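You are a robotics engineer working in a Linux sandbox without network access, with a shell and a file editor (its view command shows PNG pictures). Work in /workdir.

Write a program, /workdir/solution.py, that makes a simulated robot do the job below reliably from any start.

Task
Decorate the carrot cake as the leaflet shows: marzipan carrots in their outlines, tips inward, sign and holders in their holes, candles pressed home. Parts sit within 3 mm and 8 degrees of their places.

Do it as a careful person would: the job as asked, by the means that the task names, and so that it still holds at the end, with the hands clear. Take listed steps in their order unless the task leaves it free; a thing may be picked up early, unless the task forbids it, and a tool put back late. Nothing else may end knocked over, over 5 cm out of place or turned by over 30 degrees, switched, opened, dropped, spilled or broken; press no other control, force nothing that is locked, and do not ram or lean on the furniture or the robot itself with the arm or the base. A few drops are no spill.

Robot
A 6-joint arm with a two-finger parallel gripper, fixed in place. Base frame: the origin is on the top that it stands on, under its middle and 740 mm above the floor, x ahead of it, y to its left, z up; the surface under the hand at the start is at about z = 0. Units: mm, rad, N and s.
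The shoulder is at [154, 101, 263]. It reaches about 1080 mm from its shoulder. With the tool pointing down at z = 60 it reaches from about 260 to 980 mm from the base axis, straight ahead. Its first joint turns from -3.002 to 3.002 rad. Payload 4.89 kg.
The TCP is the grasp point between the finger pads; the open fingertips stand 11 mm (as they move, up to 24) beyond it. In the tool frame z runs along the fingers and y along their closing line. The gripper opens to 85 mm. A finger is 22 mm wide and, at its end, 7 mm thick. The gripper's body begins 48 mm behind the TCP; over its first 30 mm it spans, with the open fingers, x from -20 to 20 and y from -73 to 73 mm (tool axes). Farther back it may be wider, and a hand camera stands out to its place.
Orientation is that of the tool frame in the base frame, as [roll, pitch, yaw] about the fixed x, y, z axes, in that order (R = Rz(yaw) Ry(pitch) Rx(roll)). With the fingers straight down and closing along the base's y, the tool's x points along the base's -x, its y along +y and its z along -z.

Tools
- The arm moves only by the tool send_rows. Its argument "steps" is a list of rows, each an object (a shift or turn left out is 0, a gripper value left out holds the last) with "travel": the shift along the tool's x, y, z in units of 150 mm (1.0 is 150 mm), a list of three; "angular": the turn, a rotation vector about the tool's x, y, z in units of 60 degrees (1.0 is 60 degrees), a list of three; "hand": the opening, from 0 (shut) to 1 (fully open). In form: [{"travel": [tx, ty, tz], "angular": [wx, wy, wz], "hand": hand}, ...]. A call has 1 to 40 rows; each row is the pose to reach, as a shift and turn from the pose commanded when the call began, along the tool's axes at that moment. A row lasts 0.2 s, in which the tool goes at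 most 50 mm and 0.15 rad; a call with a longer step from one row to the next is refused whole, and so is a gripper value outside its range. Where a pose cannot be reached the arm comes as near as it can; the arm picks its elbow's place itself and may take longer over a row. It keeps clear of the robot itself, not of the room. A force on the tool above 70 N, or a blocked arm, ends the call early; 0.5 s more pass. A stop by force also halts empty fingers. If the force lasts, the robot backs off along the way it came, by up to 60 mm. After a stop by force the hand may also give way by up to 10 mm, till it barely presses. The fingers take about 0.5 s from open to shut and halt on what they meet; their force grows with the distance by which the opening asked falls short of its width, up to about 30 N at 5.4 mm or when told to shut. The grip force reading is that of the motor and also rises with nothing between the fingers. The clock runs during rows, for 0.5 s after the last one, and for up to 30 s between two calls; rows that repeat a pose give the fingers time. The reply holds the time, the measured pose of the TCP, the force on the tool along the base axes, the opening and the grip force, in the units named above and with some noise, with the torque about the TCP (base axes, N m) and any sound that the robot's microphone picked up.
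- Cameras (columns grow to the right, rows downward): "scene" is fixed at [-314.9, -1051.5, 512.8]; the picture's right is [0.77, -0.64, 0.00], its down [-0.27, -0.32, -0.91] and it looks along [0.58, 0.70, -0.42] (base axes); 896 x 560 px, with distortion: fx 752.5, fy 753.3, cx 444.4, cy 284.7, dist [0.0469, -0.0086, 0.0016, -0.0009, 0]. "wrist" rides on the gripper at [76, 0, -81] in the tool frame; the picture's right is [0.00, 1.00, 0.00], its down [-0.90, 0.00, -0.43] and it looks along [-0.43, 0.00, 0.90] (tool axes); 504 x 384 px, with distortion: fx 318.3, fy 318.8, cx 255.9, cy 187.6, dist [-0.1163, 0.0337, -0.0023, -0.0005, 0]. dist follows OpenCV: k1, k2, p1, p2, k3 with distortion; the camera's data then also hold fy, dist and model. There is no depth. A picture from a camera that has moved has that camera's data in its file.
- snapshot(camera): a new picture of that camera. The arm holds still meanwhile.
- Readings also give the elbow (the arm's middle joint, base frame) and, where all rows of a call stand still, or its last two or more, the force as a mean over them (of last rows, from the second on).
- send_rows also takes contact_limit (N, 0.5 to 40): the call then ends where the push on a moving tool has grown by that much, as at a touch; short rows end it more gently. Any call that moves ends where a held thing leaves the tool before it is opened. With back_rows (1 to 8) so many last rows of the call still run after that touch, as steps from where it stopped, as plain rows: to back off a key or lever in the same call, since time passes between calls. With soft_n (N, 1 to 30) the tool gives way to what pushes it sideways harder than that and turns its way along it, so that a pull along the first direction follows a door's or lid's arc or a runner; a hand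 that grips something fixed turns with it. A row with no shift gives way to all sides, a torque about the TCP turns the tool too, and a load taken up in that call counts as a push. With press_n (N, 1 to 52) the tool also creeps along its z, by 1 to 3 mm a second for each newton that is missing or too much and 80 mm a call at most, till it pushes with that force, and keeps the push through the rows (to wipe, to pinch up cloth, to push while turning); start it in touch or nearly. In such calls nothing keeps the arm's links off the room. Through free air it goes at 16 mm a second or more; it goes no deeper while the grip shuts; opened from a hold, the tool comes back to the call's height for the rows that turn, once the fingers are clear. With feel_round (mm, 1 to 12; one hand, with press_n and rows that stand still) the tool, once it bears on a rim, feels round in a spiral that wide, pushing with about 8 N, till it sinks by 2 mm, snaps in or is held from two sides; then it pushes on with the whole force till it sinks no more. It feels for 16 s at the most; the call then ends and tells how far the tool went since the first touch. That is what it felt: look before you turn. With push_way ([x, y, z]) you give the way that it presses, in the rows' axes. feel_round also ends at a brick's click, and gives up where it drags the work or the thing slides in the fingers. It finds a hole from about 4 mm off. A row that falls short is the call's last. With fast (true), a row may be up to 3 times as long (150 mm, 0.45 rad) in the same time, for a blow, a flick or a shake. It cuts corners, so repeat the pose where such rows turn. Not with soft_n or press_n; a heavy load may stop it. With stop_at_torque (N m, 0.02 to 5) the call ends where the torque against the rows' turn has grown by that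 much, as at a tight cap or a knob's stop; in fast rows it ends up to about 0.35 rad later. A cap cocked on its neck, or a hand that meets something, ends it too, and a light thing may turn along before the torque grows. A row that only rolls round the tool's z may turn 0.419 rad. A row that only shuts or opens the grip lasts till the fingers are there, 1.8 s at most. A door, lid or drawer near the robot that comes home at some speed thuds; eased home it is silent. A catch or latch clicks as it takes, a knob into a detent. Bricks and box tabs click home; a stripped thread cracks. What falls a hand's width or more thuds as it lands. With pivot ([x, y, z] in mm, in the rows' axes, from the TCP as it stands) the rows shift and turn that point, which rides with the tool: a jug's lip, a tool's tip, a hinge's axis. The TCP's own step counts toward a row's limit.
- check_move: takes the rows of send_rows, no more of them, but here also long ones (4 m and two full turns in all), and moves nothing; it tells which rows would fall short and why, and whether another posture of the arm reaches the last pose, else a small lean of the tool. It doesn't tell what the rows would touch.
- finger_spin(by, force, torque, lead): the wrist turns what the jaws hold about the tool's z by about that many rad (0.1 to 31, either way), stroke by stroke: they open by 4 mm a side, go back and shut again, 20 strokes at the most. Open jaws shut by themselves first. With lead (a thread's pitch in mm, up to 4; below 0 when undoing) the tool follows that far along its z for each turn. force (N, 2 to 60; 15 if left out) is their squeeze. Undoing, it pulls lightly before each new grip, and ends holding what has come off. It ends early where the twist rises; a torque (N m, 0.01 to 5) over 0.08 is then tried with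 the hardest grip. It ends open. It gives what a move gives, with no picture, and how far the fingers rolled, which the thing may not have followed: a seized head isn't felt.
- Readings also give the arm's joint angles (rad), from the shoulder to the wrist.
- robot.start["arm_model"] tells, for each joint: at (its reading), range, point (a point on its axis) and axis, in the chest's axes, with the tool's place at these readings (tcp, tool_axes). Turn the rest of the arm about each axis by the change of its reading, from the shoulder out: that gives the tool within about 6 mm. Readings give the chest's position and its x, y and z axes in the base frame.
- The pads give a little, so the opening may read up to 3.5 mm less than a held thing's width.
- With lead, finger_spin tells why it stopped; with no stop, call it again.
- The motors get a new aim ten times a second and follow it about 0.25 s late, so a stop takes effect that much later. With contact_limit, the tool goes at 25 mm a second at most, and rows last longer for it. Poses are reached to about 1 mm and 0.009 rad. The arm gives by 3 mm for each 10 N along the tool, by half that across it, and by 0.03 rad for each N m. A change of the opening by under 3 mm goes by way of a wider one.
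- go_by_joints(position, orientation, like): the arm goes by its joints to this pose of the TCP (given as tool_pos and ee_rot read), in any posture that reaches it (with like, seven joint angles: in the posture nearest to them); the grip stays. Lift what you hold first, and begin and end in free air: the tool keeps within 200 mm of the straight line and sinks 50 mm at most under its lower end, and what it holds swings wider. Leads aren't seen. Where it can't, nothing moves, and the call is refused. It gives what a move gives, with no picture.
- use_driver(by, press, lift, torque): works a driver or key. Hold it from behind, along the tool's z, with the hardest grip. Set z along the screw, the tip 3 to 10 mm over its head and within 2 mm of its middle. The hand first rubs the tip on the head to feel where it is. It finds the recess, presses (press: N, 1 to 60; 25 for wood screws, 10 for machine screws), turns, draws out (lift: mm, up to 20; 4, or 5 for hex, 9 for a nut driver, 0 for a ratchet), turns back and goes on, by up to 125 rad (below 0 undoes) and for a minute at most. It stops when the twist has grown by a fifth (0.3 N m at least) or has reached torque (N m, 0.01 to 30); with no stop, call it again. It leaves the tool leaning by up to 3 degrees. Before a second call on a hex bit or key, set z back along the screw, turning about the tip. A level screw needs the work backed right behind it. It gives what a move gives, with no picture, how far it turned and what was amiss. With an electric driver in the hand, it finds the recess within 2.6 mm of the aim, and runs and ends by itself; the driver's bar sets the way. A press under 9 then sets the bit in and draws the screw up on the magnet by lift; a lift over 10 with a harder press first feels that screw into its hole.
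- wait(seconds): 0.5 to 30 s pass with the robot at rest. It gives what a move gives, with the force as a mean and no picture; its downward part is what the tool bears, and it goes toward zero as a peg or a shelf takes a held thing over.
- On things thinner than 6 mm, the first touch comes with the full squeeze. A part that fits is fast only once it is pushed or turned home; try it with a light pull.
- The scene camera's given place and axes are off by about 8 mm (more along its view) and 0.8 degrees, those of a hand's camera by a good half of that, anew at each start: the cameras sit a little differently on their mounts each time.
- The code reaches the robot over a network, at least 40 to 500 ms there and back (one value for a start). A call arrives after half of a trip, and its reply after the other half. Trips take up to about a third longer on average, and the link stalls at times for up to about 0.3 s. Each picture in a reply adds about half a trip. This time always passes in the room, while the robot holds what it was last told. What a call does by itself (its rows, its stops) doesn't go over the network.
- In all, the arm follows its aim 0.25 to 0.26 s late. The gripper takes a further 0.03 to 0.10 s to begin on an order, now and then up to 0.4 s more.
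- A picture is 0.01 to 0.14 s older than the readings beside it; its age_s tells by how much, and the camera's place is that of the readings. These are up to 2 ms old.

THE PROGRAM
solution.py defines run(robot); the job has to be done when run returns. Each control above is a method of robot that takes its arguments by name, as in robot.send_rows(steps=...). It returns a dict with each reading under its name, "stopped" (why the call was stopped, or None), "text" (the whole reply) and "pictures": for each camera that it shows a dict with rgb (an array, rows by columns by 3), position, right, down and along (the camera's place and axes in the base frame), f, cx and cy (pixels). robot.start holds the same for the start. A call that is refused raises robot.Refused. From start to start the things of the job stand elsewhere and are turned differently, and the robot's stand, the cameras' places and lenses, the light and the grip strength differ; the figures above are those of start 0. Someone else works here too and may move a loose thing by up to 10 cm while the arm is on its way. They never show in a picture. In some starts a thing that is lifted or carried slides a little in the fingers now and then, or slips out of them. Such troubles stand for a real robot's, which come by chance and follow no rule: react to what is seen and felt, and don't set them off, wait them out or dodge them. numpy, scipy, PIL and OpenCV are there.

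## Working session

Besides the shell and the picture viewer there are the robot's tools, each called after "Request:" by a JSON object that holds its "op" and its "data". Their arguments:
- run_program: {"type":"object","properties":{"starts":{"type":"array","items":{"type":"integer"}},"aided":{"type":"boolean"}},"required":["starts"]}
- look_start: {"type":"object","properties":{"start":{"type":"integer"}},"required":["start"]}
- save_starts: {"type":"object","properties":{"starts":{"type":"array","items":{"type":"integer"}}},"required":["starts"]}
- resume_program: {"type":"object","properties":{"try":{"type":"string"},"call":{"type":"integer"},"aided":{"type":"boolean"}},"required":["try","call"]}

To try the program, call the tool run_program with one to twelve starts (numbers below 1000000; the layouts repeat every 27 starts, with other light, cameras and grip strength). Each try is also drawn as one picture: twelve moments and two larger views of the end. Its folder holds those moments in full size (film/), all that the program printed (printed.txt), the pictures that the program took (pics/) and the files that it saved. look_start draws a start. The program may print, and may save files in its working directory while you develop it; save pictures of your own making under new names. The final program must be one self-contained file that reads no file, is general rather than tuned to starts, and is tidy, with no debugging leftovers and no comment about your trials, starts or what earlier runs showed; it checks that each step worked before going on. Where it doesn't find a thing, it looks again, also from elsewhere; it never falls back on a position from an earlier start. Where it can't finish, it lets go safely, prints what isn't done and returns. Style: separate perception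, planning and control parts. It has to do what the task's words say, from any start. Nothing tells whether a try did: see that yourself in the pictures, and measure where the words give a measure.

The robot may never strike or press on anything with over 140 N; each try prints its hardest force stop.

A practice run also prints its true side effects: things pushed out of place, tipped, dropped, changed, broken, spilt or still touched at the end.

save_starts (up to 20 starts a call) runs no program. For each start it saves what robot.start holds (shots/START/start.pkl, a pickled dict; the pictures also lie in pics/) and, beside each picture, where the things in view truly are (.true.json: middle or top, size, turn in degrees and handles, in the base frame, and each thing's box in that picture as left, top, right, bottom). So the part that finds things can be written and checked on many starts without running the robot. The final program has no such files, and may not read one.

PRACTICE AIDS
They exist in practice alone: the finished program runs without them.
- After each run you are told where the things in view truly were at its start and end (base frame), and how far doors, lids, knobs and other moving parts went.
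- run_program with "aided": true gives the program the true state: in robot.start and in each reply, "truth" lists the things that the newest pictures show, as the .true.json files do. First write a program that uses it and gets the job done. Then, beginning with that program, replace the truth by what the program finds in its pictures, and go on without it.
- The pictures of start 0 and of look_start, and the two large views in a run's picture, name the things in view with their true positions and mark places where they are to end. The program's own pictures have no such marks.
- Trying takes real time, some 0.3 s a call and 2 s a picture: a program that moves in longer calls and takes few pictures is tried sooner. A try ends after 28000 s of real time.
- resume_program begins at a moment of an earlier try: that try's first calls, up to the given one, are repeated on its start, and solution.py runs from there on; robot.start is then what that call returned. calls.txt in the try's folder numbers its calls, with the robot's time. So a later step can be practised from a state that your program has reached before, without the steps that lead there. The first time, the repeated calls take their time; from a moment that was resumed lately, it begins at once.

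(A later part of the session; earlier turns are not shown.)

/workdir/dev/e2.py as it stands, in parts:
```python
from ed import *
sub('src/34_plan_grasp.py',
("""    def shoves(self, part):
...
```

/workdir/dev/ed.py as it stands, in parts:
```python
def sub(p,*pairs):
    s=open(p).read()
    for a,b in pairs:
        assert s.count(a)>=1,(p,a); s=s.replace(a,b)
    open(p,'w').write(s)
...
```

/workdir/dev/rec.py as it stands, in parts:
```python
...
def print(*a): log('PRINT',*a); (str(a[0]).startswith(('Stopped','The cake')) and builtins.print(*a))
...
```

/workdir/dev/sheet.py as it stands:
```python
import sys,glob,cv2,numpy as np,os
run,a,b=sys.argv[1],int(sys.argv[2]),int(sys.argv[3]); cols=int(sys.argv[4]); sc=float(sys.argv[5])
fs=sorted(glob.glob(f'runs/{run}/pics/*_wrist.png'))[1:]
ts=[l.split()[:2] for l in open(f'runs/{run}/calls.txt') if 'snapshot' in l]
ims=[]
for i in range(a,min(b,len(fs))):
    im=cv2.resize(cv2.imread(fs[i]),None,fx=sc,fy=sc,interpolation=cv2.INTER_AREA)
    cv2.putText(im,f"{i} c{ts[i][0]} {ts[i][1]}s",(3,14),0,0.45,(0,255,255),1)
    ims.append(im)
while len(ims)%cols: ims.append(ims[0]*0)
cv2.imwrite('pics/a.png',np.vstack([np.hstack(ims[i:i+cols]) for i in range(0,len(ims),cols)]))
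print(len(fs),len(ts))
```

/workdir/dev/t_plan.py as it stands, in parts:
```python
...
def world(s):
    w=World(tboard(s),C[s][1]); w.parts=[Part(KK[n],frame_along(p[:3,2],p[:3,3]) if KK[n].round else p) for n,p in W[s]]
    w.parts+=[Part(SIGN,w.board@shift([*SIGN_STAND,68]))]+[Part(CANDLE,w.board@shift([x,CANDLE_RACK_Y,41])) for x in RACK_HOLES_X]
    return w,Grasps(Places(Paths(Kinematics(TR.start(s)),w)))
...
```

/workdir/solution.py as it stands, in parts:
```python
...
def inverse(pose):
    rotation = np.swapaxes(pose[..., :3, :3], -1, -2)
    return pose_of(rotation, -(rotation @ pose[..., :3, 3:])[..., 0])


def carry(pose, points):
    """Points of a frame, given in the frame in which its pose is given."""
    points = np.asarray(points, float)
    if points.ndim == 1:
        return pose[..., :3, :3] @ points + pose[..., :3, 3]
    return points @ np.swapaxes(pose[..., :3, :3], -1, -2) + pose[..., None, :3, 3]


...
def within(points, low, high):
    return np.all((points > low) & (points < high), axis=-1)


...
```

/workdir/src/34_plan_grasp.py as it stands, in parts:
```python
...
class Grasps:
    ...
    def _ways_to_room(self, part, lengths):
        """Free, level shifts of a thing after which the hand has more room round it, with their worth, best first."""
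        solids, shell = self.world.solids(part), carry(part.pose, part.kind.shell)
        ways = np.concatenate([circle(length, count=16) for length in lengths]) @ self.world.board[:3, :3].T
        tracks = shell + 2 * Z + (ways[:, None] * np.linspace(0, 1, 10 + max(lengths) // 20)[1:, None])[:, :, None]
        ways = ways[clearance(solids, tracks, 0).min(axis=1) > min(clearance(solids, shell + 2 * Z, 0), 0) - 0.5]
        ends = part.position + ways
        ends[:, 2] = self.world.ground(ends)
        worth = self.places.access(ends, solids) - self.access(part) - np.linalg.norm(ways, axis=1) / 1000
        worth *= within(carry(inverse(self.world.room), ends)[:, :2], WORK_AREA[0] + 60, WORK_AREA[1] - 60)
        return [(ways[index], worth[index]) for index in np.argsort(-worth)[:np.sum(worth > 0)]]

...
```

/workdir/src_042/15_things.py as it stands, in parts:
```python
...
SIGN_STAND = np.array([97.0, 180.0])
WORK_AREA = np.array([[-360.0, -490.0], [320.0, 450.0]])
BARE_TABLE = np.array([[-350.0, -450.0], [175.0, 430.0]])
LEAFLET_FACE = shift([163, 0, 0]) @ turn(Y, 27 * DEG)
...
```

View /workdir/pics/a.png

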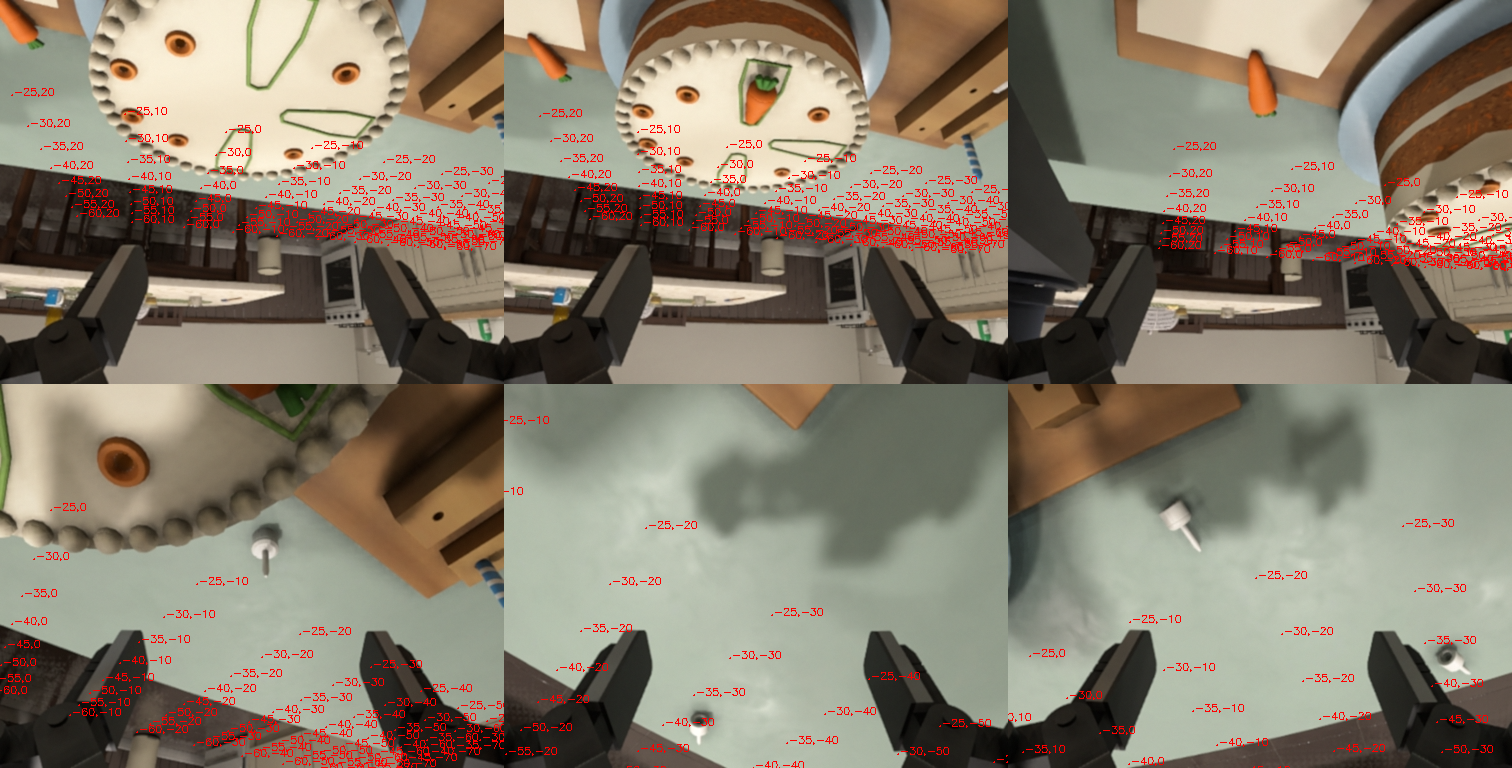

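```bash
cd /workdir && cat > dev/e5.py <<'E'
from ed import *
sub('src/15_things.py',("WORK_AREA = np.array([[-360.0, -490.0], [320.0, 450.0]])\n","WORK_AREA = np.array([[-410.0, -490.0], [320.0, 450.0]])\nSHOVING_AREA = np.array([[-300.0, -420.0], [260.0, 390.0]])\n"))
sub('src/34_plan_grasp.py',("""        worth *= within(carry(inverse(self.world.room), ends)[:, :2], WORK_AREA[0] + 60, WORK_AREA[1] - 60)
""","""        here, there = (carry(inverse(self.world.room), points)[..., :2] for points in (part.position, ends))
        worth *= within(there, np.minimum(SHOVING_AREA[0], here - 5), np.maximum(SHOVING_AREA[1], here + 5))
"""))
E
./py dev/e5.py && ./py dev/t_gap.py | head -7 | cut -c1-110 && ./py dev/build.py && ./py dev/lint.py && grep -c -i "truth\|pickle" solution.py
```

```text
carrot 161 -138 -102 -3.6 last way [  -0. -150.    0.] low [ 154.1 -119.9    9.5] z [ 0.09 -0.57 -0.81] y [-0.
carrot 159 -138 -90 -0.6 shove way [  -0. -150.    0.] low [ 167.  -124.4   11.2] z [-0.01  0.34 -0.94] y [-0.
carrot 159 -20 90 -0.5 last way [  -0. -260.    0.] low [167.   10.6  11.2] z [-0.01  0.34 -0.94] y [-0.02  0.
carrot 160 90 95 -1.0 last way [  -0. -400.    0.] low [145.2 136.   12.2] z [ 0.24  0.25 -0.94] y [-0.65 -0.6
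carrot 160 170 -95 -1.1 last way [  0. 200.   0.] low [144.6 136.2  11.2] z [ 0.13  0.32 -0.94] y [0.34 0.87 0
holder 160 -100 90 -0.8 last way [  -0. -200.    0.] low [154.6 -82.5   8. ] z [ 0.34  0.01 -0.94] y [0.94 0.0
holder 162 20 -90 -2.6 last way [  -0. -330.    0.] low [154.5  55.5   8. ] z [ 0.33 -0.25 -0.91] y [0.94 0.02
2788 lines
unused: ['_', '__init__']
long []
blank3 []
sect []
0
```

Request:
{"op": "run_program", "data": {"starts": [2012,2013,2014,2015,2016,2017,2018,2019,2020,2021,2022,2023], "aided": false}}

```text
start 2012: the program ran to its end; ended at 1099 s after 655 calls; force stops 0; side effects: none; picture: runs/044_start2012/film.png
truly, at the start (base frame, mm): carrot cake middle [312.0, -420.0, 46.0], turned -90.0 degrees; candle holder middle [287.0, -602.0, 18.0], turned -109.0 degrees; candle holder middle [382.0, -750.0, 8.0], turned 61.0 degrees; candle holder middle [442.0, -335.0, 18.0], turned 110.0 degrees; candle holder middle [181.0, -458.0, 18.0], turned -179.0 degrees; marzipan carrot middle [66.0, -251.0, 7.0], turned -110.0 degrees; marzipan carrot middle [88.0, -474.0, 7.0], turned -43.0 degrees; marzipan carrot middle [251.0, -234.0, 17.0], turned 60.0 degrees; birthday sign middle [409.0, -240.0, 48.0], turned -90.0 degrees; birthday candle middle [207.0, -630.0, 41.0], turned 90.0 degrees; birthday candle middle [262.0, -630.0, 41.0], turned 90.0 degrees; birthday candle middle [317.0, -630.0, 41.0], turned 90.0 degrees; birthday candle middle [372.0, -630.0, 41.0], turned 90.0 degrees; leaflet middle [572.0, -420.0, 133.0], turned -90.0 degrees; cake board middle [312.0, -420.0, 16.0], turned -90.0 degrees
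truly, at the end (base frame, mm): carrot cake middle [312.0, -420.0, 46.0], turned -90.0 degrees; candle holder middle [351.0, -458.0, 77.0], turned 21.0 degrees; candle holder middle [350.0, -382.0, 77.0], turned -148.0 degrees; candle holder middle [274.0, -382.0, 77.0], turned 178.0 degrees; candle holder middle [274.0, -459.0, 77.0], turned 131.0 degrees; marzipan carrot middle [268.0, -421.0, 85.0], turned 179.0 degrees; marzipan carrot middle [312.0, -465.0, 85.0], turned -90.0 degrees; marzipan carrot middle [312.0, -376.0, 85.0], turned 90.0 degrees; birthday sign middle [377.0, -420.0, 92.0], turned -90.0 degrees; birthday candle middle [274.0, -382.0, 115.0], turned 105.0 degrees; birthday candle middle [274.0, -459.0, 115.0], turned 89.0 degrees; birthday candle middle [351.0, -458.0, 115.0], turned 89.0 degrees; birthday candle middle [350.0, -382.0, 115.0], turned 87.0 degrees; cake board middle [312.0, -420.0, 16.0], turned -90.0 degrees; leaflet middle [572.0, -420.0, 133.0], turned -90.0 degrees
The cake is decorated.

start 2013: the program ran to its end; ended at 912 s after 576 calls; force stops 0; side effects: none; picture: runs/044_start2013/film.png
truly, at the start (base frame, mm): carrot cake middle [482.0, -182.0, 46.0], turned -45.0 degrees; candle holder middle [654.0, -162.0, 18.0], turned 26.0 degrees; candle holder middle [476.0, -425.0, 8.0], turned -152.0 degrees; candle holder middle [395.0, -306.0, 12.0], turned -37.0 degrees; candle holder middle [668.0, -385.0, 8.0], turned -13.0 degrees; marzipan carrot middle [325.0, -54.0, 17.0], turned -167.0 degrees; marzipan carrot middle [343.0, -389.0, 7.0], turned 48.0 degrees; marzipan carrot middle [331.0, -241.0, 17.0], turned -15.0 degrees; birthday sign middle [423.0, 13.0, 48.0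], turned -45.0 degrees; birthday candle middle [556.0, -405.0, 41.0], turned 135.0 degrees; birthday candle middle [595.0, -366.0, 41.0], turned 135.0 degrees; birthday candle middle [634.0, -327.0, 41.0], turned 135.0 degrees; birthday candle middle [673.0, -289.0, 41.0], turned 135.0 degrees; cake board middle [482.0, -182.0, 16.0], turned -45.0 degrees; leaflet middle [666.0, 1.0, 133.0], turned -45.0 degrees
truly, at the end (base frame, mm): carrot cake middle [482.0, -182.0, 46.0], turned -45.0 degrees; candle holder middle [537.0, -182.0, 77.0], turned -103.0 degrees; candle holder middle [482.0, -128.0, 77.0], turned 154.0 degrees; candle holder middle [482.0, -236.0, 77.0], turned -170.0 degrees; candle holder middle [429.0, -182.0, 77.0], turned -62.0 degrees; marzipan carrot middle [451.0, -214.0, 85.0], turned -135.0 degrees; marzipan carrot middle [451.0, -152.0, 85.0], turned 136.0 degrees; marzipan carrot middle [514.0, -214.0, 85.0], turned -45.0 degrees; birthday sign middle [527.0, -137.0, 92.0], turned -45.0 degrees; birthday candle middle [429.0, -182.0, 115.0], turned 136.0 degrees; birthday candle middle [482.0, -236.0, 115.0], turned 137.0 degrees; birthday candle middle [537.0, -182.0, 115.0], turned 151.0 degrees; birthday candle middle [482.0, -128.0, 115.0], turned 152.0 degrees; cake board middle [482.0, -182.0, 16.0], turned -45.0 degrees; leaflet middle [666.0, 1.0, 133.0], turned -45.0 degrees
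The cake is decorated.

start 2014: the program ran to its end; ended at 982 s after 722 calls; force stops 0; side effects: none; picture: runs/044_start2014/film.png
truly, at the start (base frame, mm): carrot cake middle [212.0, -470.0, 46.0], turned -90.0 degrees; candle holder middle [60.0, -324.0, 12.0], turned 28.0 degrees; candle holder middle [54.0, -300.0, 8.0], turned -15.0 degrees; candle holder middle [186.0, -737.0, 7.0], turned -46.0 degrees; marzipan carrot middle [238.0, -150.0, 7.0], turned -68.0 degrees; marzipan carrot middle [311.0, -195.0, 7.0], turned 175.0 degrees; marzipan carrot middle [42.0, -516.0, 7.0], turned 102.0 degrees; birthday sign middle [309.0, -290.0, 48.0], turned -90.0 degrees; birthday candle middle [107.0, -680.0, 41.0], turned 90.0 degrees; birthday candle middle [162.0, -680.0, 41.0], turned 90.0 degrees; birthday candle middle [217.0, -680.0, 41.0], turned 90.0 degrees; birthday candle middle [272.0, -680.0, 41.0], turned 90.0 degrees
truly, at the end (base frame, mm): carrot cake middle [211.0, -470.0, 46.0], turned -90.0 degrees; candle holder middle [250.0, -509.0, 77.0], turned -12.0 degrees; candle holder middle [173.0, -432.0, 77.0], turned -32.0 degrees; candle holder middle [250.0, -432.0, 77.0], turned 42.0 degrees; candle holder middle [173.0, -508.0, 77.0], turned 133.0 degrees; marzipan carrot middle [211.0, -515.0, 85.0], turned -90.0 degrees; marzipan carrot middle [168.0, -470.0, 85.0], turned 180.0 degrees; marzipan carrot middle [212.0, -426.0, 85.0], turned 91.0 degrees; birthday sign middle [275.0, -471.0, 92.0], turned -90.0 degrees; birthday candle middle [173.0, -432.0, 115.0], turned 90.0 degrees; birthday candle middle [173.0, -508.0, 115.0], turned 90.0 degrees; birthday candle middle [250.0, -509.0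, 115.0], turned 105.0 degrees; birthday candle middle [250.0, -432.0, 115.0], turned 64.0 degrees; cake board middle [211.0, -470.0, 16.0], turned -90.0 degrees; leaflet middle [472.0, -470.0, 133.0], turned -90.0 degrees
Trying again: the fingers did not get hold of the holder.
The cake is decorated.

start 2015: the program ran to its end; ended at 998 s after 738 calls; force stops 0; side effects: none; picture: runs/044_start2015/film.png
truly, at the start (base frame, mm): carrot cake middle [207.0, -405.0, 46.0], turned -174.0 degrees; candle holder middle [246.0, -707.0, 8.0], turned 99.0 degrees; candle holder middle [426.0, -702.0, 8.0], turned -70.0 degrees; candle holder middle [173.0, -717.0, 8.0], turned -121.0 degrees; candle holder middle [347.0, -597.0, 18.0], turned -48.0 degrees; marzipan carrot middle [156.0, -574.0, 14.0], turned 179.0 degrees; marzipan carrot middle [347.0, -200.0, 17.0], turned 175.0 degrees; marzipan carrot middle [305.0, -135.0, 7.0], turned -13.0 degrees; birthday sign middle [409.0, -240.0, 48.0], turned -90.0 degrees; birthday candle middle [207.0, -630.0, 41.0], turned 90.0 degrees; birthday candle middle [262.0, -630.0, 41.0], turned 90.0 degrees; birthday candle middle [317.0, -630.0, 41.0], turned 90.0 degrees; birthday candle middle [372.0, -630.0, 41.0], turned 90.0 degrees
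truly, at the end (base frame, mm): carrot cake middle [207.0, -405.0, 46.0], turned -174.0 degrees; candle holder middle [174.0, -447.0, 77.0], turned -112.0 degrees; candle holder middle [249.0, -439.0, 77.0], turned -136.0 degrees; candle holder middle [241.0, -363.0, 77.0], turned 79.0 degrees; candle holder middle [166.0, -371.0, 77.0], turned -109.0 degrees; marzipan carrot middle [163.0, -410.0, 85.0], turned -174.0 degrees; marzipan carrot middle [202.0, -361.0, 85.0], turned 95.0 degrees; marzipan carrot middle [252.0, -400.0, 85.0], turned 7.0 degrees; birthday sign middle [214.0, -468.0, 92.0], turned -174.0 degrees; birthday candle middle [174.0, -447.0, 115.0], turned 80.0 degrees; birthday candle middle [249.0, -439.0, 115.0], turned 99.0 degrees; birthday candle middle [241.0, -363.0, 115.0], turned 81.0 degrees; birthday candle middle [166.0, -371.0, 115.0], turned 67.0 degrees; cake board middle [312.0, -420.0, 16.0], turned -90.0 degrees; leaflet middle [572.0, -420.0, 133.0], turned -90.0 degrees
Trying again: a move ended early: stopped in row 6: the held thing left the tool; the commanded pose is now the measured one.
The cake is decorated.

start 2016: the program ran to its end; ended at 1319 s after 912 calls; force stops 0; side effects: none; picture: runs/044_start2016/film.png
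truly, at the start (base frame, mm): carrot cake middle [312.0, -420.0, 46.0], turned -90.0 degrees; candle holder middle [167.0, -516.0, 18.0], turned -107.0 degrees; candle holder middle [406.0, -606.0, 18.0], turned -104.0 degrees; candle holder middle [335.0, -289.0, 18.0], turned 93.0 degrees; candle holder middle [446.0, -647.0, 18.0], turned 124.0 degrees; marzipan carrot middle [154.0, -229.0, 7.0], turned 89.0 degrees; marzipan carrot middle [440.0, -233.0, 17.0], turned 92.0 degrees; marzipan carrot middle [182.0, -278.0, 17.0], turned 172.0 degrees; birthday sign middle [409.0, -240.0, 48.0], turned -90.0 degrees; birthday candle middle [207.0, -630.0, 41.0], turned 90.0 degrees; birthday candle middle [262.0, -630.0, 41.0], turned 90.0 degrees; birthday candle middle [317.0, -630.0, 41.0], turned 90.0 degrees; birthday candle middle [372.0, -630.0, 41.0], turned 90.0 degrees; cake board middle [312.0, -420.0, 16.0], turned -90.0 degrees
truly, at the end (base frame, mm): carrot cake middle [312.0, -420.0, 46.0], turned -90.0 degrees; candle holder middle [351.0, -458.0, 77.0], turned -134.0 degrees; candle holder middle [274.0, -458.0, 77.0], turned 135.0 degrees; candle holder middle [274.0, -382.0, 77.0], turned -150.0 degrees; candle holder middle [350.0, -382.0, 77.0], turned -166.0 degrees; marzipan carrot middle [313.0, -464.0, 85.0], turned -90.0 degrees; marzipan carrot middle [311.0, -375.0, 85.0], turned 91.0 degrees; marzipan carrot middle [267.0, -421.0, 85.0], turned 179.0 degrees; birthday sign middle [375.0, -420.0, 92.0], turned -90.0 degrees; birthday candle middle [274.0, -382.0, 115.0], turned 103.0 degrees; birthday candle middle [274.0, -458.0, 115.0], turned 90.0 degrees; birthday candle middle [350.0, -382.0, 115.0], turned 60.0 degrees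; birthday candle middle [351.0, -458.0, 115.0], turned 90.0 degrees; cake board middle [312.0, -420.0, 16.0], turned -90.0 degrees; leaflet middle [572.0, -420.0, 133.0], turned -90.0 degrees
Trying again: the fingers did not get hold of the holder.
Trying again: a move ended early: stopped in row 8: the held thing left the tool; the commanded pose is now the measured one.
The cake is decorated.

start 2017: the program ran to its end; ended at 1099 s after 727 calls; force stops 0; side effects: none; picture: runs/044_start2017/film.png
truly, at the start (base frame, mm): carrot cake middle [212.0, -420.0, 46.0], turned -90.0 degrees; candle holder middle [63.0, -760.0, 8.0], turned 166.0 degrees; candle holder middle [286.0, -771.0, 8.0], turned 166.0 degrees; candle holder middle [353.0, -670.0, 17.0], turned -137.0 degrees; candle holder middle [104.0, -676.0, 8.0], turned -98.0 degrees; marzipan carrot middle [-17.0, -423.0, 7.0], turned -52.0 degrees; marzipan carrot middle [351.0, -164.0, 7.0], turned -33.0 degrees; marzipan carrot middle [162.0, -147.0, 7.0], turned -18.0 degrees; birthday sign middle [309.0, -240.0, 48.0], turned -90.0 degrees; birthday candle middle [107.0, -630.0, 41.0], turned 90.0 degrees; birthday candle middle [162.0, -630.0, 41.0], turned 90.0 degrees; birthday candle middle [217.0, -630.0, 41.0], turned 90.0 degrees; birthday candle middle [272.0, -630.0, 41.0], turned 90.0 degrees; cake board middle [212.0, -420.0, 16.0], turned -90.0 degrees; leaflet middle [474.0, -435.0, 133.0], turned -91.0 degrees
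truly, at the end (base frame, mm): carrot cake middle [212.0, -420.0, 46.0], turned -90.0 degrees; candle holder middle [174.0, -382.0, 77.0], turned -177.0 degrees; candle holder middle [174.0, -459.0, 77.0], turned 57.0 degrees; candle holder middle [251.0, -382.0, 77.0], turned -46.0 degrees; candle holder middle [251.0, -459.0, 77.0], turned -51.0 degrees; marzipan carrot middle [213.0, -465.0, 85.0], turned -91.0 degrees; marzipan carrot middle [167.0, -420.0, 85.0], turned 179.0 degrees; marzipan carrot middle [211.0, -375.0, 85.0], turned 89.0 degrees; birthday sign middle [277.0, -420.0, 92.0], turned -90.0 degrees; birthday candle middle [174.0, -382.0, 115.0], turned 101.0 degrees; birthday candle middle [174.0, -459.0, 115.0], turned 90.0 degrees; birthday candle middle [251.0, -459.0, 115.0], turned 91.0 degrees; birthday candle middle [251.0, -382.0, 115.0], turned 88.0 degrees; cake board middle [212.0, -420.0, 16.0], turned -90.0 degrees; leaflet middle [474.0, -435.0, 133.0], turned -91.0 degrees
The cake is decorated.

start 2018: the program ran to its end; ended at 1320 s after 893 calls; force stops 0; side effects: none; picture: runs/044_start2018/film.png
truly, at the start (base frame, mm): carrot cake middle [262.0, -470.0, 46.0], turned -90.0 degrees; candle holder middle [107.0, -387.0, 11.0], turned -135.0 degrees; candle holder middle [221.0, -778.0, 17.0], turned -66.0 degrees; candle holder middle [-6.0, -526.0, 8.0], turned 83.0 degrees; candle holder middle [55.0, -614.0, 17.0], turned 168.0 degrees; marzipan carrot middle [93.0, -305.0, 5.0], turned -105.0 degrees; marzipan carrot middle [105.0, -447.0, 13.0], turned -132.0 degrees; birthday sign middle [359.0, -290.0, 48.0], turned -90.0 degrees; birthday candle middle [157.0, -680.0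, 41.0], turned 90.0 degrees; birthday candle middle [212.0, -680.0, 41.0], turned 90.0 degrees; birthday candle middle [267.0, -680.0, 41.0], turned 90.0 degrees; birthday candle middle [322.0, -680.0, 41.0], turned 90.0 degrees
truly, at the end (base frame, mm): carrot cake middle [263.0, -471.0, 46.0], turned -90.0 degrees; candle holder middle [225.0, -433.0, 77.0], turned 49.0 degrees; candle holder middle [302.0, -509.0, 77.0], turned -10.0 degrees; candle holder middle [225.0, -510.0, 77.0], turned 69.0 degrees; candle holder middle [301.0, -433.0, 77.0], turned -18.0 degrees; marzipan carrot middle [263.0, -516.0, 85.0], turned -89.0 degrees; marzipan carrot middle [219.0, -471.0, 85.0], turned 180.0 degrees; marzipan carrot middle [262.0, -427.0, 85.0], turned 91.0 degrees; birthday sign middle [328.0, -470.0, 92.0], turned -90.0 degrees; birthday candle middle [225.0, -433.0, 115.0], turned 99.0 degrees; birthday candle middle [302.0, -509.0, 115.0], turned 106.0 degrees; birthday candle middle [225.0, -510.0, 115.0], turned 92.0 degrees; birthday candle middle [301.0, -433.0, 115.0], turned 102.0 degrees; cake board middle [263.0, -471.0, 16.0], turned -90.0 degrees; leaflet middle [522.0, -470.0, 133.0], turned -90.0 degrees
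Trying again: a move ended early: stopped in row 12: the held thing left the tool; the commanded pose is now the measured one.
Trying again: the fingers did not get hold of the carrot.
The cake is decorated.

start 2019: the program ran to its end; ended at 904 s after 619 calls; force stops 0; side effects: none; picture: runs/044_start2019/film.png
truly, at the start (base frame, mm): carrot cake middle [429.0, -252.0, 46.0], turned -139.0 degrees; candle holder middle [337.0, -137.0, 19.0], turned -50.0 degrees; candle holder middle [563.0, -128.0, 18.0], turned -66.0 degrees; candle holder middle [232.0, -184.0, 17.0], turned -56.0 degrees; candle holder middle [681.0, -355.0, 17.0], turned -27.0 degrees; marzipan carrot middle [264.0, -162.0, 17.0], turned 41.0 degrees; marzipan carrot middle [413.0, 68.0, 17.0], turned 109.0 degrees; marzipan carrot middle [225.0, -77.0, 7.0], turned -20.0 degrees; birthday sign middle [423.0, 13.0, 48.0], turned -45.0 degrees; birthday candle middle [556.0, -405.0, 41.0], turned 135.0 degrees; birthday candle middle [595.0, -366.0, 41.0], turned 135.0 degrees; birthday candle middle [634.0, -327.0, 41.0], turned 135.0 degrees; birthday candle middle [673.0, -289.0, 41.0], turned 135.0 degrees; cake board middle [482.0, -182.0, 16.0], turned -45.0 degrees
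truly, at the end (base frame, mm): carrot cake middle [429.0, -252.0, 46.0], turned -139.0 degrees; candle holder middle [425.0, -305.0, 77.0], turned 178.0 degrees; candle holder middle [482.0, -256.0, 77.0], turned -93.0 degrees; candle holder middle [433.0, -198.0, 77.0], turned -67.0 degrees; candle holder middle [375.0, -248.0, 77.0], turned 112.0 degrees; marzipan carrot middle [462.0, -223.0, 85.0], turned 41.0 degrees; marzipan carrot middle [400.0, -218.0, 85.0], turned 131.0 degrees; marzipan carrot middle [395.0, -281.0, 85.0], turned -139.0 degrees; birthday sign middle [469.0, -299.0, 92.0], turned -139.0 degrees; birthday candle middle [425.0, -305.0, 115.0], turned 132.0 degrees; birthday candle middle [482.0, -256.0, 115.0], turned 132.0 degrees; birthday candle middle [433.0, -198.0, 115.0], turned 131.0 degrees; birthday candle middle [375.0, -248.0, 115.0], turned 140.0 degrees; cake board middle [482.0, -182.0, 16.0], turned -45.0 degrees; leaflet middle [666.0, 1.0, 133.0], turned -45.0 degrees
The cake is decorated.

start 2020: the program ran to its end; ended at 1058 s after 762 calls; force stops 0; side effects: none; picture: runs/044_start2020/film.png
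truly, at the start (base frame, mm): carrot cake middle [482.0, -112.0, 46.0], turned -45.0 degrees; candle holder middle [405.0, -329.0, 8.0], turned -178.0 degrees; candle holder middle [486.0, -451.0, 8.0], turned -162.0 degrees; candle holder middle [761.0, -155.0, 17.0], turned 29.0 degrees; candle holder middle [690.0, -314.0, 8.0], turned -69.0 degrees; marzipan carrot middle [248.0, -73.0, 17.0], turned 122.0 degrees; marzipan carrot middle [315.0, -195.0, 7.0], turned 141.0 degrees; marzipan carrot middle [393.0, 40.0, 17.0], turned -12.0 degrees; birthday sign middle [423.0, 84.0, 48.0], turned -45.0 degrees; birthday candle middle [556.0, -334.0, 41.0], turned 135.0 degrees; birthday candle middle [595.0, -296.0, 41.0], turned 135.0 degrees; birthday candle middle [634.0, -257.0, 41.0], turned 135.0 degrees; birthday candle middle [673.0, -218.0, 41.0], turned 135.0 degrees; leaflet middle [666.0, 72.0, 133.0], turned -45.0 degrees; cake board middle [482.0, -112.0, 16.0], turned -45.0 degrees
truly, at the end (base frame, mm): carrot cake middle [481.0, -115.0, 46.0], turned -43.0 degrees; candle holder middle [535.0, -112.0, 77.0], turned -116.0 degrees; candle holder middle [427.0, -116.0, 77.0], turned -91.0 degrees; candle holder middle [483.0, -168.0, 77.0], turned 137.0 degrees; candle holder middle [478.0, -61.0, 77.0], turned -151.0 degrees; marzipan carrot middle [448.0, -86.0, 85.0], turned 138.0 degrees; marzipan carrot middle [450.0, -147.0, 85.0], turned -133.0 degrees; marzipan carrot middle [513.0, -145.0, 85.0], turned -42.0 degrees; birthday sign middle [524.0, -67.0, 92.0], turned -43.0 degrees; birthday candle middle [427.0, -116.0, 115.0], turned 138.0 degrees; birthday candle middle [535.0, -112.0, 115.0], turned 140.0 degrees; birthday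 candle middle [483.0, -168.0, 115.0], turned 139.0 degrees; birthday candle middle [478.0, -61.0, 115.0], turned 122.0 degrees; cake board middle [482.0, -112.0, 16.0], turned -45.0 degrees; leaflet middle [666.0, 72.0, 133.0], turned -45.0 degrees
The carrot has slid in the fingers.
A carrot is not in its place.
The cake is decorated.

start 2021: the program ran to its end; ended at 1037 s after 615 calls; force stops 0; side effects: none; picture: runs/044_start2021/film.png
truly, at the start (base frame, mm): carrot cake middle [282.0, -478.0, 46.0], turned -170.0 degrees; candle holder middle [240.0, -781.0, 17.0], turned 151.0 degrees; candle holder middle [298.0, -803.0, 8.0], turned 152.0 degrees; candle holder middle [453.0, -520.0, 18.0], turned -165.0 degrees; candle holder middle [29.0, -714.0, 8.0], turned -131.0 degrees; marzipan carrot middle [128.0, -296.0, 7.0], turned -62.0 degrees; marzipan carrot middle [327.0, -265.0, 17.0], turned -50.0 degrees; marzipan carrot middle [56.0, -487.0, 7.0], turned -33.0 degrees; birthday sign middle [409.0, -290.0, 48.0], turned -90.0 degrees; birthday candle middle [207.0, -680.0, 41.0], turned 90.0 degrees; birthday candle middle [262.0, -680.0, 41.0], turned 90.0 degrees; birthday candle middle [317.0, -680.0, 41.0], turned 90.0 degrees; birthday candle middle [372.0, -680.0, 41.0], turned 90.0 degrees
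truly, at the end (base frame, mm): carrot cake middle [282.0, -478.0, 46.0], turned -170.0 degrees; candle holder middle [239.0, -447.0, 77.0], turned -13.0 degrees; candle holder middle [314.0, -434.0, 77.0], turned 120.0 degrees; candle holder middle [252.0, -523.0, 77.0], turned 141.0 degrees; candle holder middle [326.0, -509.0, 77.0], turned 21.0 degrees; marzipan carrot middle [275.0, -434.0, 85.0], turned 100.0 degrees; marzipan carrot middle [238.0, -486.0, 85.0], turned -171.0 degrees; marzipan carrot middle [326.0, -471.0, 85.0], turned 10.0 degrees; birthday sign middle [294.0, -540.0, 92.0], turned -170.0 degrees; birthday candle middle [326.0, -509.0, 115.0], turned 116.0 degrees; birthday candle middle [252.0, -523.0, 115.0], turned 87.0 degrees; birthday candle middle [314.0, -434.0, 115.0], turned 100.0 degrees; birthday candle middle [239.0, -447.0, 115.0], turned 84.0 degrees; cake board middle [312.0, -470.0, 16.0], turned -90.0 degrees; leaflet middle [572.0, -470.0, 133.0], turned -90.0 degrees
The cake is decorated.

start 2022: the program ran to its end; ended at 876 s after 649 calls; force stops 0; side effects: none; picture: runs/044_start2022/film.png
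truly, at the start (base frame, mm): carrot cake middle [480.0, -312.0, 46.0], turned -180.0 degrees; candle holder middle [505.0, -107.0, 17.0], turned 5.0 degrees; candle holder middle [224.0, -418.0, 17.0], turned 172.0 degrees; candle holder middle [633.0, -367.0, 19.0], turned 154.0 degrees; candle holder middle [508.0, -70.0, 17.0], turned 44.0 degrees; marzipan carrot middle [655.0, -122.0, 7.0], turned 159.0 degrees; marzipan carrot middle [673.0, -215.0, 17.0], turned 52.0 degrees; marzipan carrot middle [770.0, -405.0, 7.0], turned 1.0 degrees; birthday sign middle [660.0, -409.0, 48.0], turned 180.0 degrees; birthday candle middle [270.0, -207.0, 41.0], turned 0.0 degrees; birthday candle middle [270.0, -262.0, 41.0], turned 0.0 degrees; birthday candle middle [270.0, -317.0, 41.0], turned 0.0 degrees; birthday candle middle [270.0, -372.0, 41.0], turned 0.0 degrees; leaflet middle [485.0, -574.0, 133.0], turned -180.0 degrees; cake board middle [480.0, -312.0, 16.0], turned -180.0 degrees
truly, at the end (base frame, mm): carrot cake middle [480.0, -312.0, 46.0], turned 180.0 degrees; candle holder middle [518.0, -351.0, 77.0], turned -48.0 degrees; candle holder middle [442.0, -274.0, 77.0], turned 19.0 degrees; candle holder middle [518.0, -274.0, 77.0], turned -61.0 degrees; candle holder middle [442.0, -350.0, 77.0], turned -79.0 degrees; marzipan carrot middle [480.0, -268.0, 85.0], turned 91.0 degrees; marzipan carrot middle [525.0, -312.0, 85.0], turned -2.0 degrees; marzipan carrot middle [436.0, -312.0, 85.0], turned -180.0 degrees; birthday sign middle [480.0, -377.0, 92.0], turned 180.0 degrees; birthday candle middle [518.0, -274.0, 115.0], turned 40.0 degrees; birthday candle middle [442.0, -274.0, 115.0], turned 15.0 degrees; birthday candle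 middle [442.0, -350.0, 115.0], turned 29.0 degrees; birthday candle middle [518.0, -351.0, 115.0], turned 31.0 degrees; cake board middle [480.0, -312.0, 16.0], turned 180.0 degrees; leaflet middle [485.0, -574.0, 133.0], turned -180.0 degrees
The cake is decorated.

start 2023: the program ran to its end; ended at 1089 s after 817 calls; force stops 0; side effects: none; picture: runs/044_start2023/film.png
truly, at the start (base frame, mm): carrot cake middle [308.0, -439.0, 46.0], turned -107.0 degrees; candle holder middle [114.0, -511.0, 17.0], turned -68.0 degrees; candle holder middle [238.0, -653.0, 18.0], turned -89.0 degrees; candle holder middle [167.0, -641.0, 18.0], turned 147.0 degrees; candle holder middle [144.0, -394.0, 8.0], turned -49.0 degrees; marzipan carrot middle [308.0, -142.0, 7.0], turned 148.0 degrees; marzipan carrot middle [308.0, -252.0, 17.0], turned -174.0 degrees; marzipan carrot middle [156.0, -256.0, 14.0], turned 164.0 degrees; birthday sign middle [409.0, -240.0, 48.0], turned -90.0 degrees; birthday candle middle [207.0, -630.0, 41.0], turned 90.0 degrees; birthday candle middle [262.0, -630.0, 41.0], turned 90.0 degrees; birthday candle middle [317.0, -630.0, 41.0], turned 90.0 degrees; birthday candle middle [372.0, -630.0, 41.0], turned 90.0 degrees; cake board middle [312.0, -420.0, 16.0], turned -90.0 degrees
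truly, at the end (base frame, mm): carrot cake middle [308.0, -439.0, 46.0], turned -107.0 degrees; candle holder middle [283.0, -391.0, 77.0], turned -103.0 degrees; candle holder middle [334.0, -487.0, 77.0], turned 125.0 degrees; candle holder middle [261.0, -465.0, 77.0], turned 167.0 degrees; candle holder middle [356.0, -414.0, 77.0], turned 29.0 degrees; marzipan carrot middle [265.0, -427.0, 85.0], turned 164.0 degrees; marzipan carrot middle [296.0, -481.0, 85.0], turned -108.0 degrees; marzipan carrot middle [320.0, -396.0, 85.0], turned 73.0 degrees; birthday sign middle [371.0, -457.0, 92.0], turned -107.0 degrees; birthday candle middle [261.0, -465.0, 115.0], turned 90.0 degrees; birthday candle middle [334.0, -487.0, 115.0], turned 100.0 degrees; birthday candle middle [283.0, -391.0, 115.0], turned 89.0 degrees; birthday candle middle [356.0, -414.0, 115.0], turned 87.0 degrees; cake board middle [312.0, -420.0, 16.0], turned -90.0 degrees; leaflet middle [572.0, -420.0, 133.0], turned -90.0 degrees
Trying again: the carrot is no longer where it was.
The cake is decorated.
```

```bash
cd /workdir && cat > dev/m44.py <<'E'
import numpy as np
D={2012:((312,-420,-90),[(351,-458),(350,-382),(274,-382),(274,-459)],[(268,-421,179),(312,-465,-90),(312,-376,90)],(377,-420,-90)),
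2013:((482,-182,-45),[(537,-182),(482,-128),(482,-236),(429,-182)],[(451,-214,-135),(451,-152,136),(514,-214,-45)],(527,-137,-45)),
2014:((211,-470,-90),[(250,-509),(173,-432),(250,-432),(173,-508)],[(211,-515,-90),(168,-470,180),(212,-426,91)],(275,-471,-90)),
2015:((207,-405,-174),[(174,-447),(249,-439),(241,-363),(166,-371)],[(163,-410,-174),(202,-361,95),(252,-400,7)],(214,-468,-174)),
2016:((312,-420,-90),[(351,-458),(274,-458),(274,-382),(350,-382)],[(313,-464,-90),(311,-375,91),(267,-421,179)],(375,-420,-90)),
2017:((212,-420,-90),[(174,-382),(174,-459),(251,-382),(251,-459)],[(213,-465,-91),(167,-420,179),(211,-375,89)],(277,-420,-90)),
2018:((263,-471,-90),[(225,-433),(302,-509),(225,-510),(301,-433)],[(263,-516,-89),(219,-471,180),(262,-427,91)],(328,-470,-90)),
2019:((429,-252,-139),[(425,-305),(482,-256),(433,-198),(375,-248)],[(462,-223,41),(400,-218,131),(395,-281,-139)],(469,-299,-139)),
2020:((481,-115,-43),[(535,-112),(427,-116),(483,-168),(478,-61)],[(448,-86,138),(450,-147,-133),(513,-145,-42)],(524,-67,-43)),
2021:((282,-478,-170),[(239,-447),(314,-434),(252,-523),(326,-509)],[(275,-434,100),(238,-486,-171),(326,-471,10)],(294,-540,-170)),
2022:((480,-312,180),[(518,-351),(442,-274),(518,-274),(442,-350)],[(480,-268,91),(525,-312,-2),(436,-312,-180)],(480,-377,180)),
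2023:((308,-439,-107),[(283,-391),(334,-487),(261,-465),(356,-414)],[(265,-427,164),(296,-481,-108),(320,-396,73)],(371,-457,-107))}
w=lambda a:abs((a+180)%360-180)
for s,(c,H,C,S) in D.items():
    h=c[2]+90; P=lambda r,a:np.array(c[:2])+r*np.array([np.cos(np.radians(h+a)),np.sin(np.radians(h+a))])
    d=lambda p,r,A:min(np.linalg.norm(p[:2]-P(r,a)) for a in A)
    print(s,'holder %.1f carrot %.1f mm %d deg sign %.1f mm %d deg'%(max(d(p,54,(45,135,225,315)) for p in H),max(d(p,44,(90,180,270)) for p in C),max(min(w(p[2]-h-a) for a in(90,180,270)) for p in C),d(S,64,[0]),w(S[2]-c[2])))
E
./py dev/m44.py; ./py dev/sheet.py 042_start2002 76 100 6 0.5
```

```text
2012 holder 0.8 carrot 1.0 mm 1 deg sign 1.0 mm 0 deg
2013 holder 1.0 carrot 1.3 mm 1 deg sign 0.4 mm 0 deg
2014 holder 1.2 carrot 1.0 mm 1 deg sign 1.0 mm 0 deg
2015 holder 1.0 carrot 1.3 mm 1 deg sign 0.7 mm 0 deg
2016 holder 0.8 carrot 1.4 mm 1 deg sign 1.0 mm 0 deg
2017 holder 1.2 carrot 1.4 mm 1 deg sign 1.0 mm 0 deg
2018 holder 0.8 carrot 1.0 mm 1 deg sign 1.4 mm 0 deg
2019 holder 0.9 carrot 0.8 mm 0 deg sign 2.4 mm 0 deg
2020 holder 1.1 carrot 1.3 mm 1 deg sign 1.4 mm 0 deg
2021 holder 1.2 carrot 0.9 mm 1 deg sign 1.4 mm 0 deg
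2022 holder 0.8 carrot 1.0 mm 2 deg sign 1.0 mm 0 deg
2023 holder 0.9 carrot 1.3 mm 1 deg sign 1.9 mm 0 deg
118 118
```

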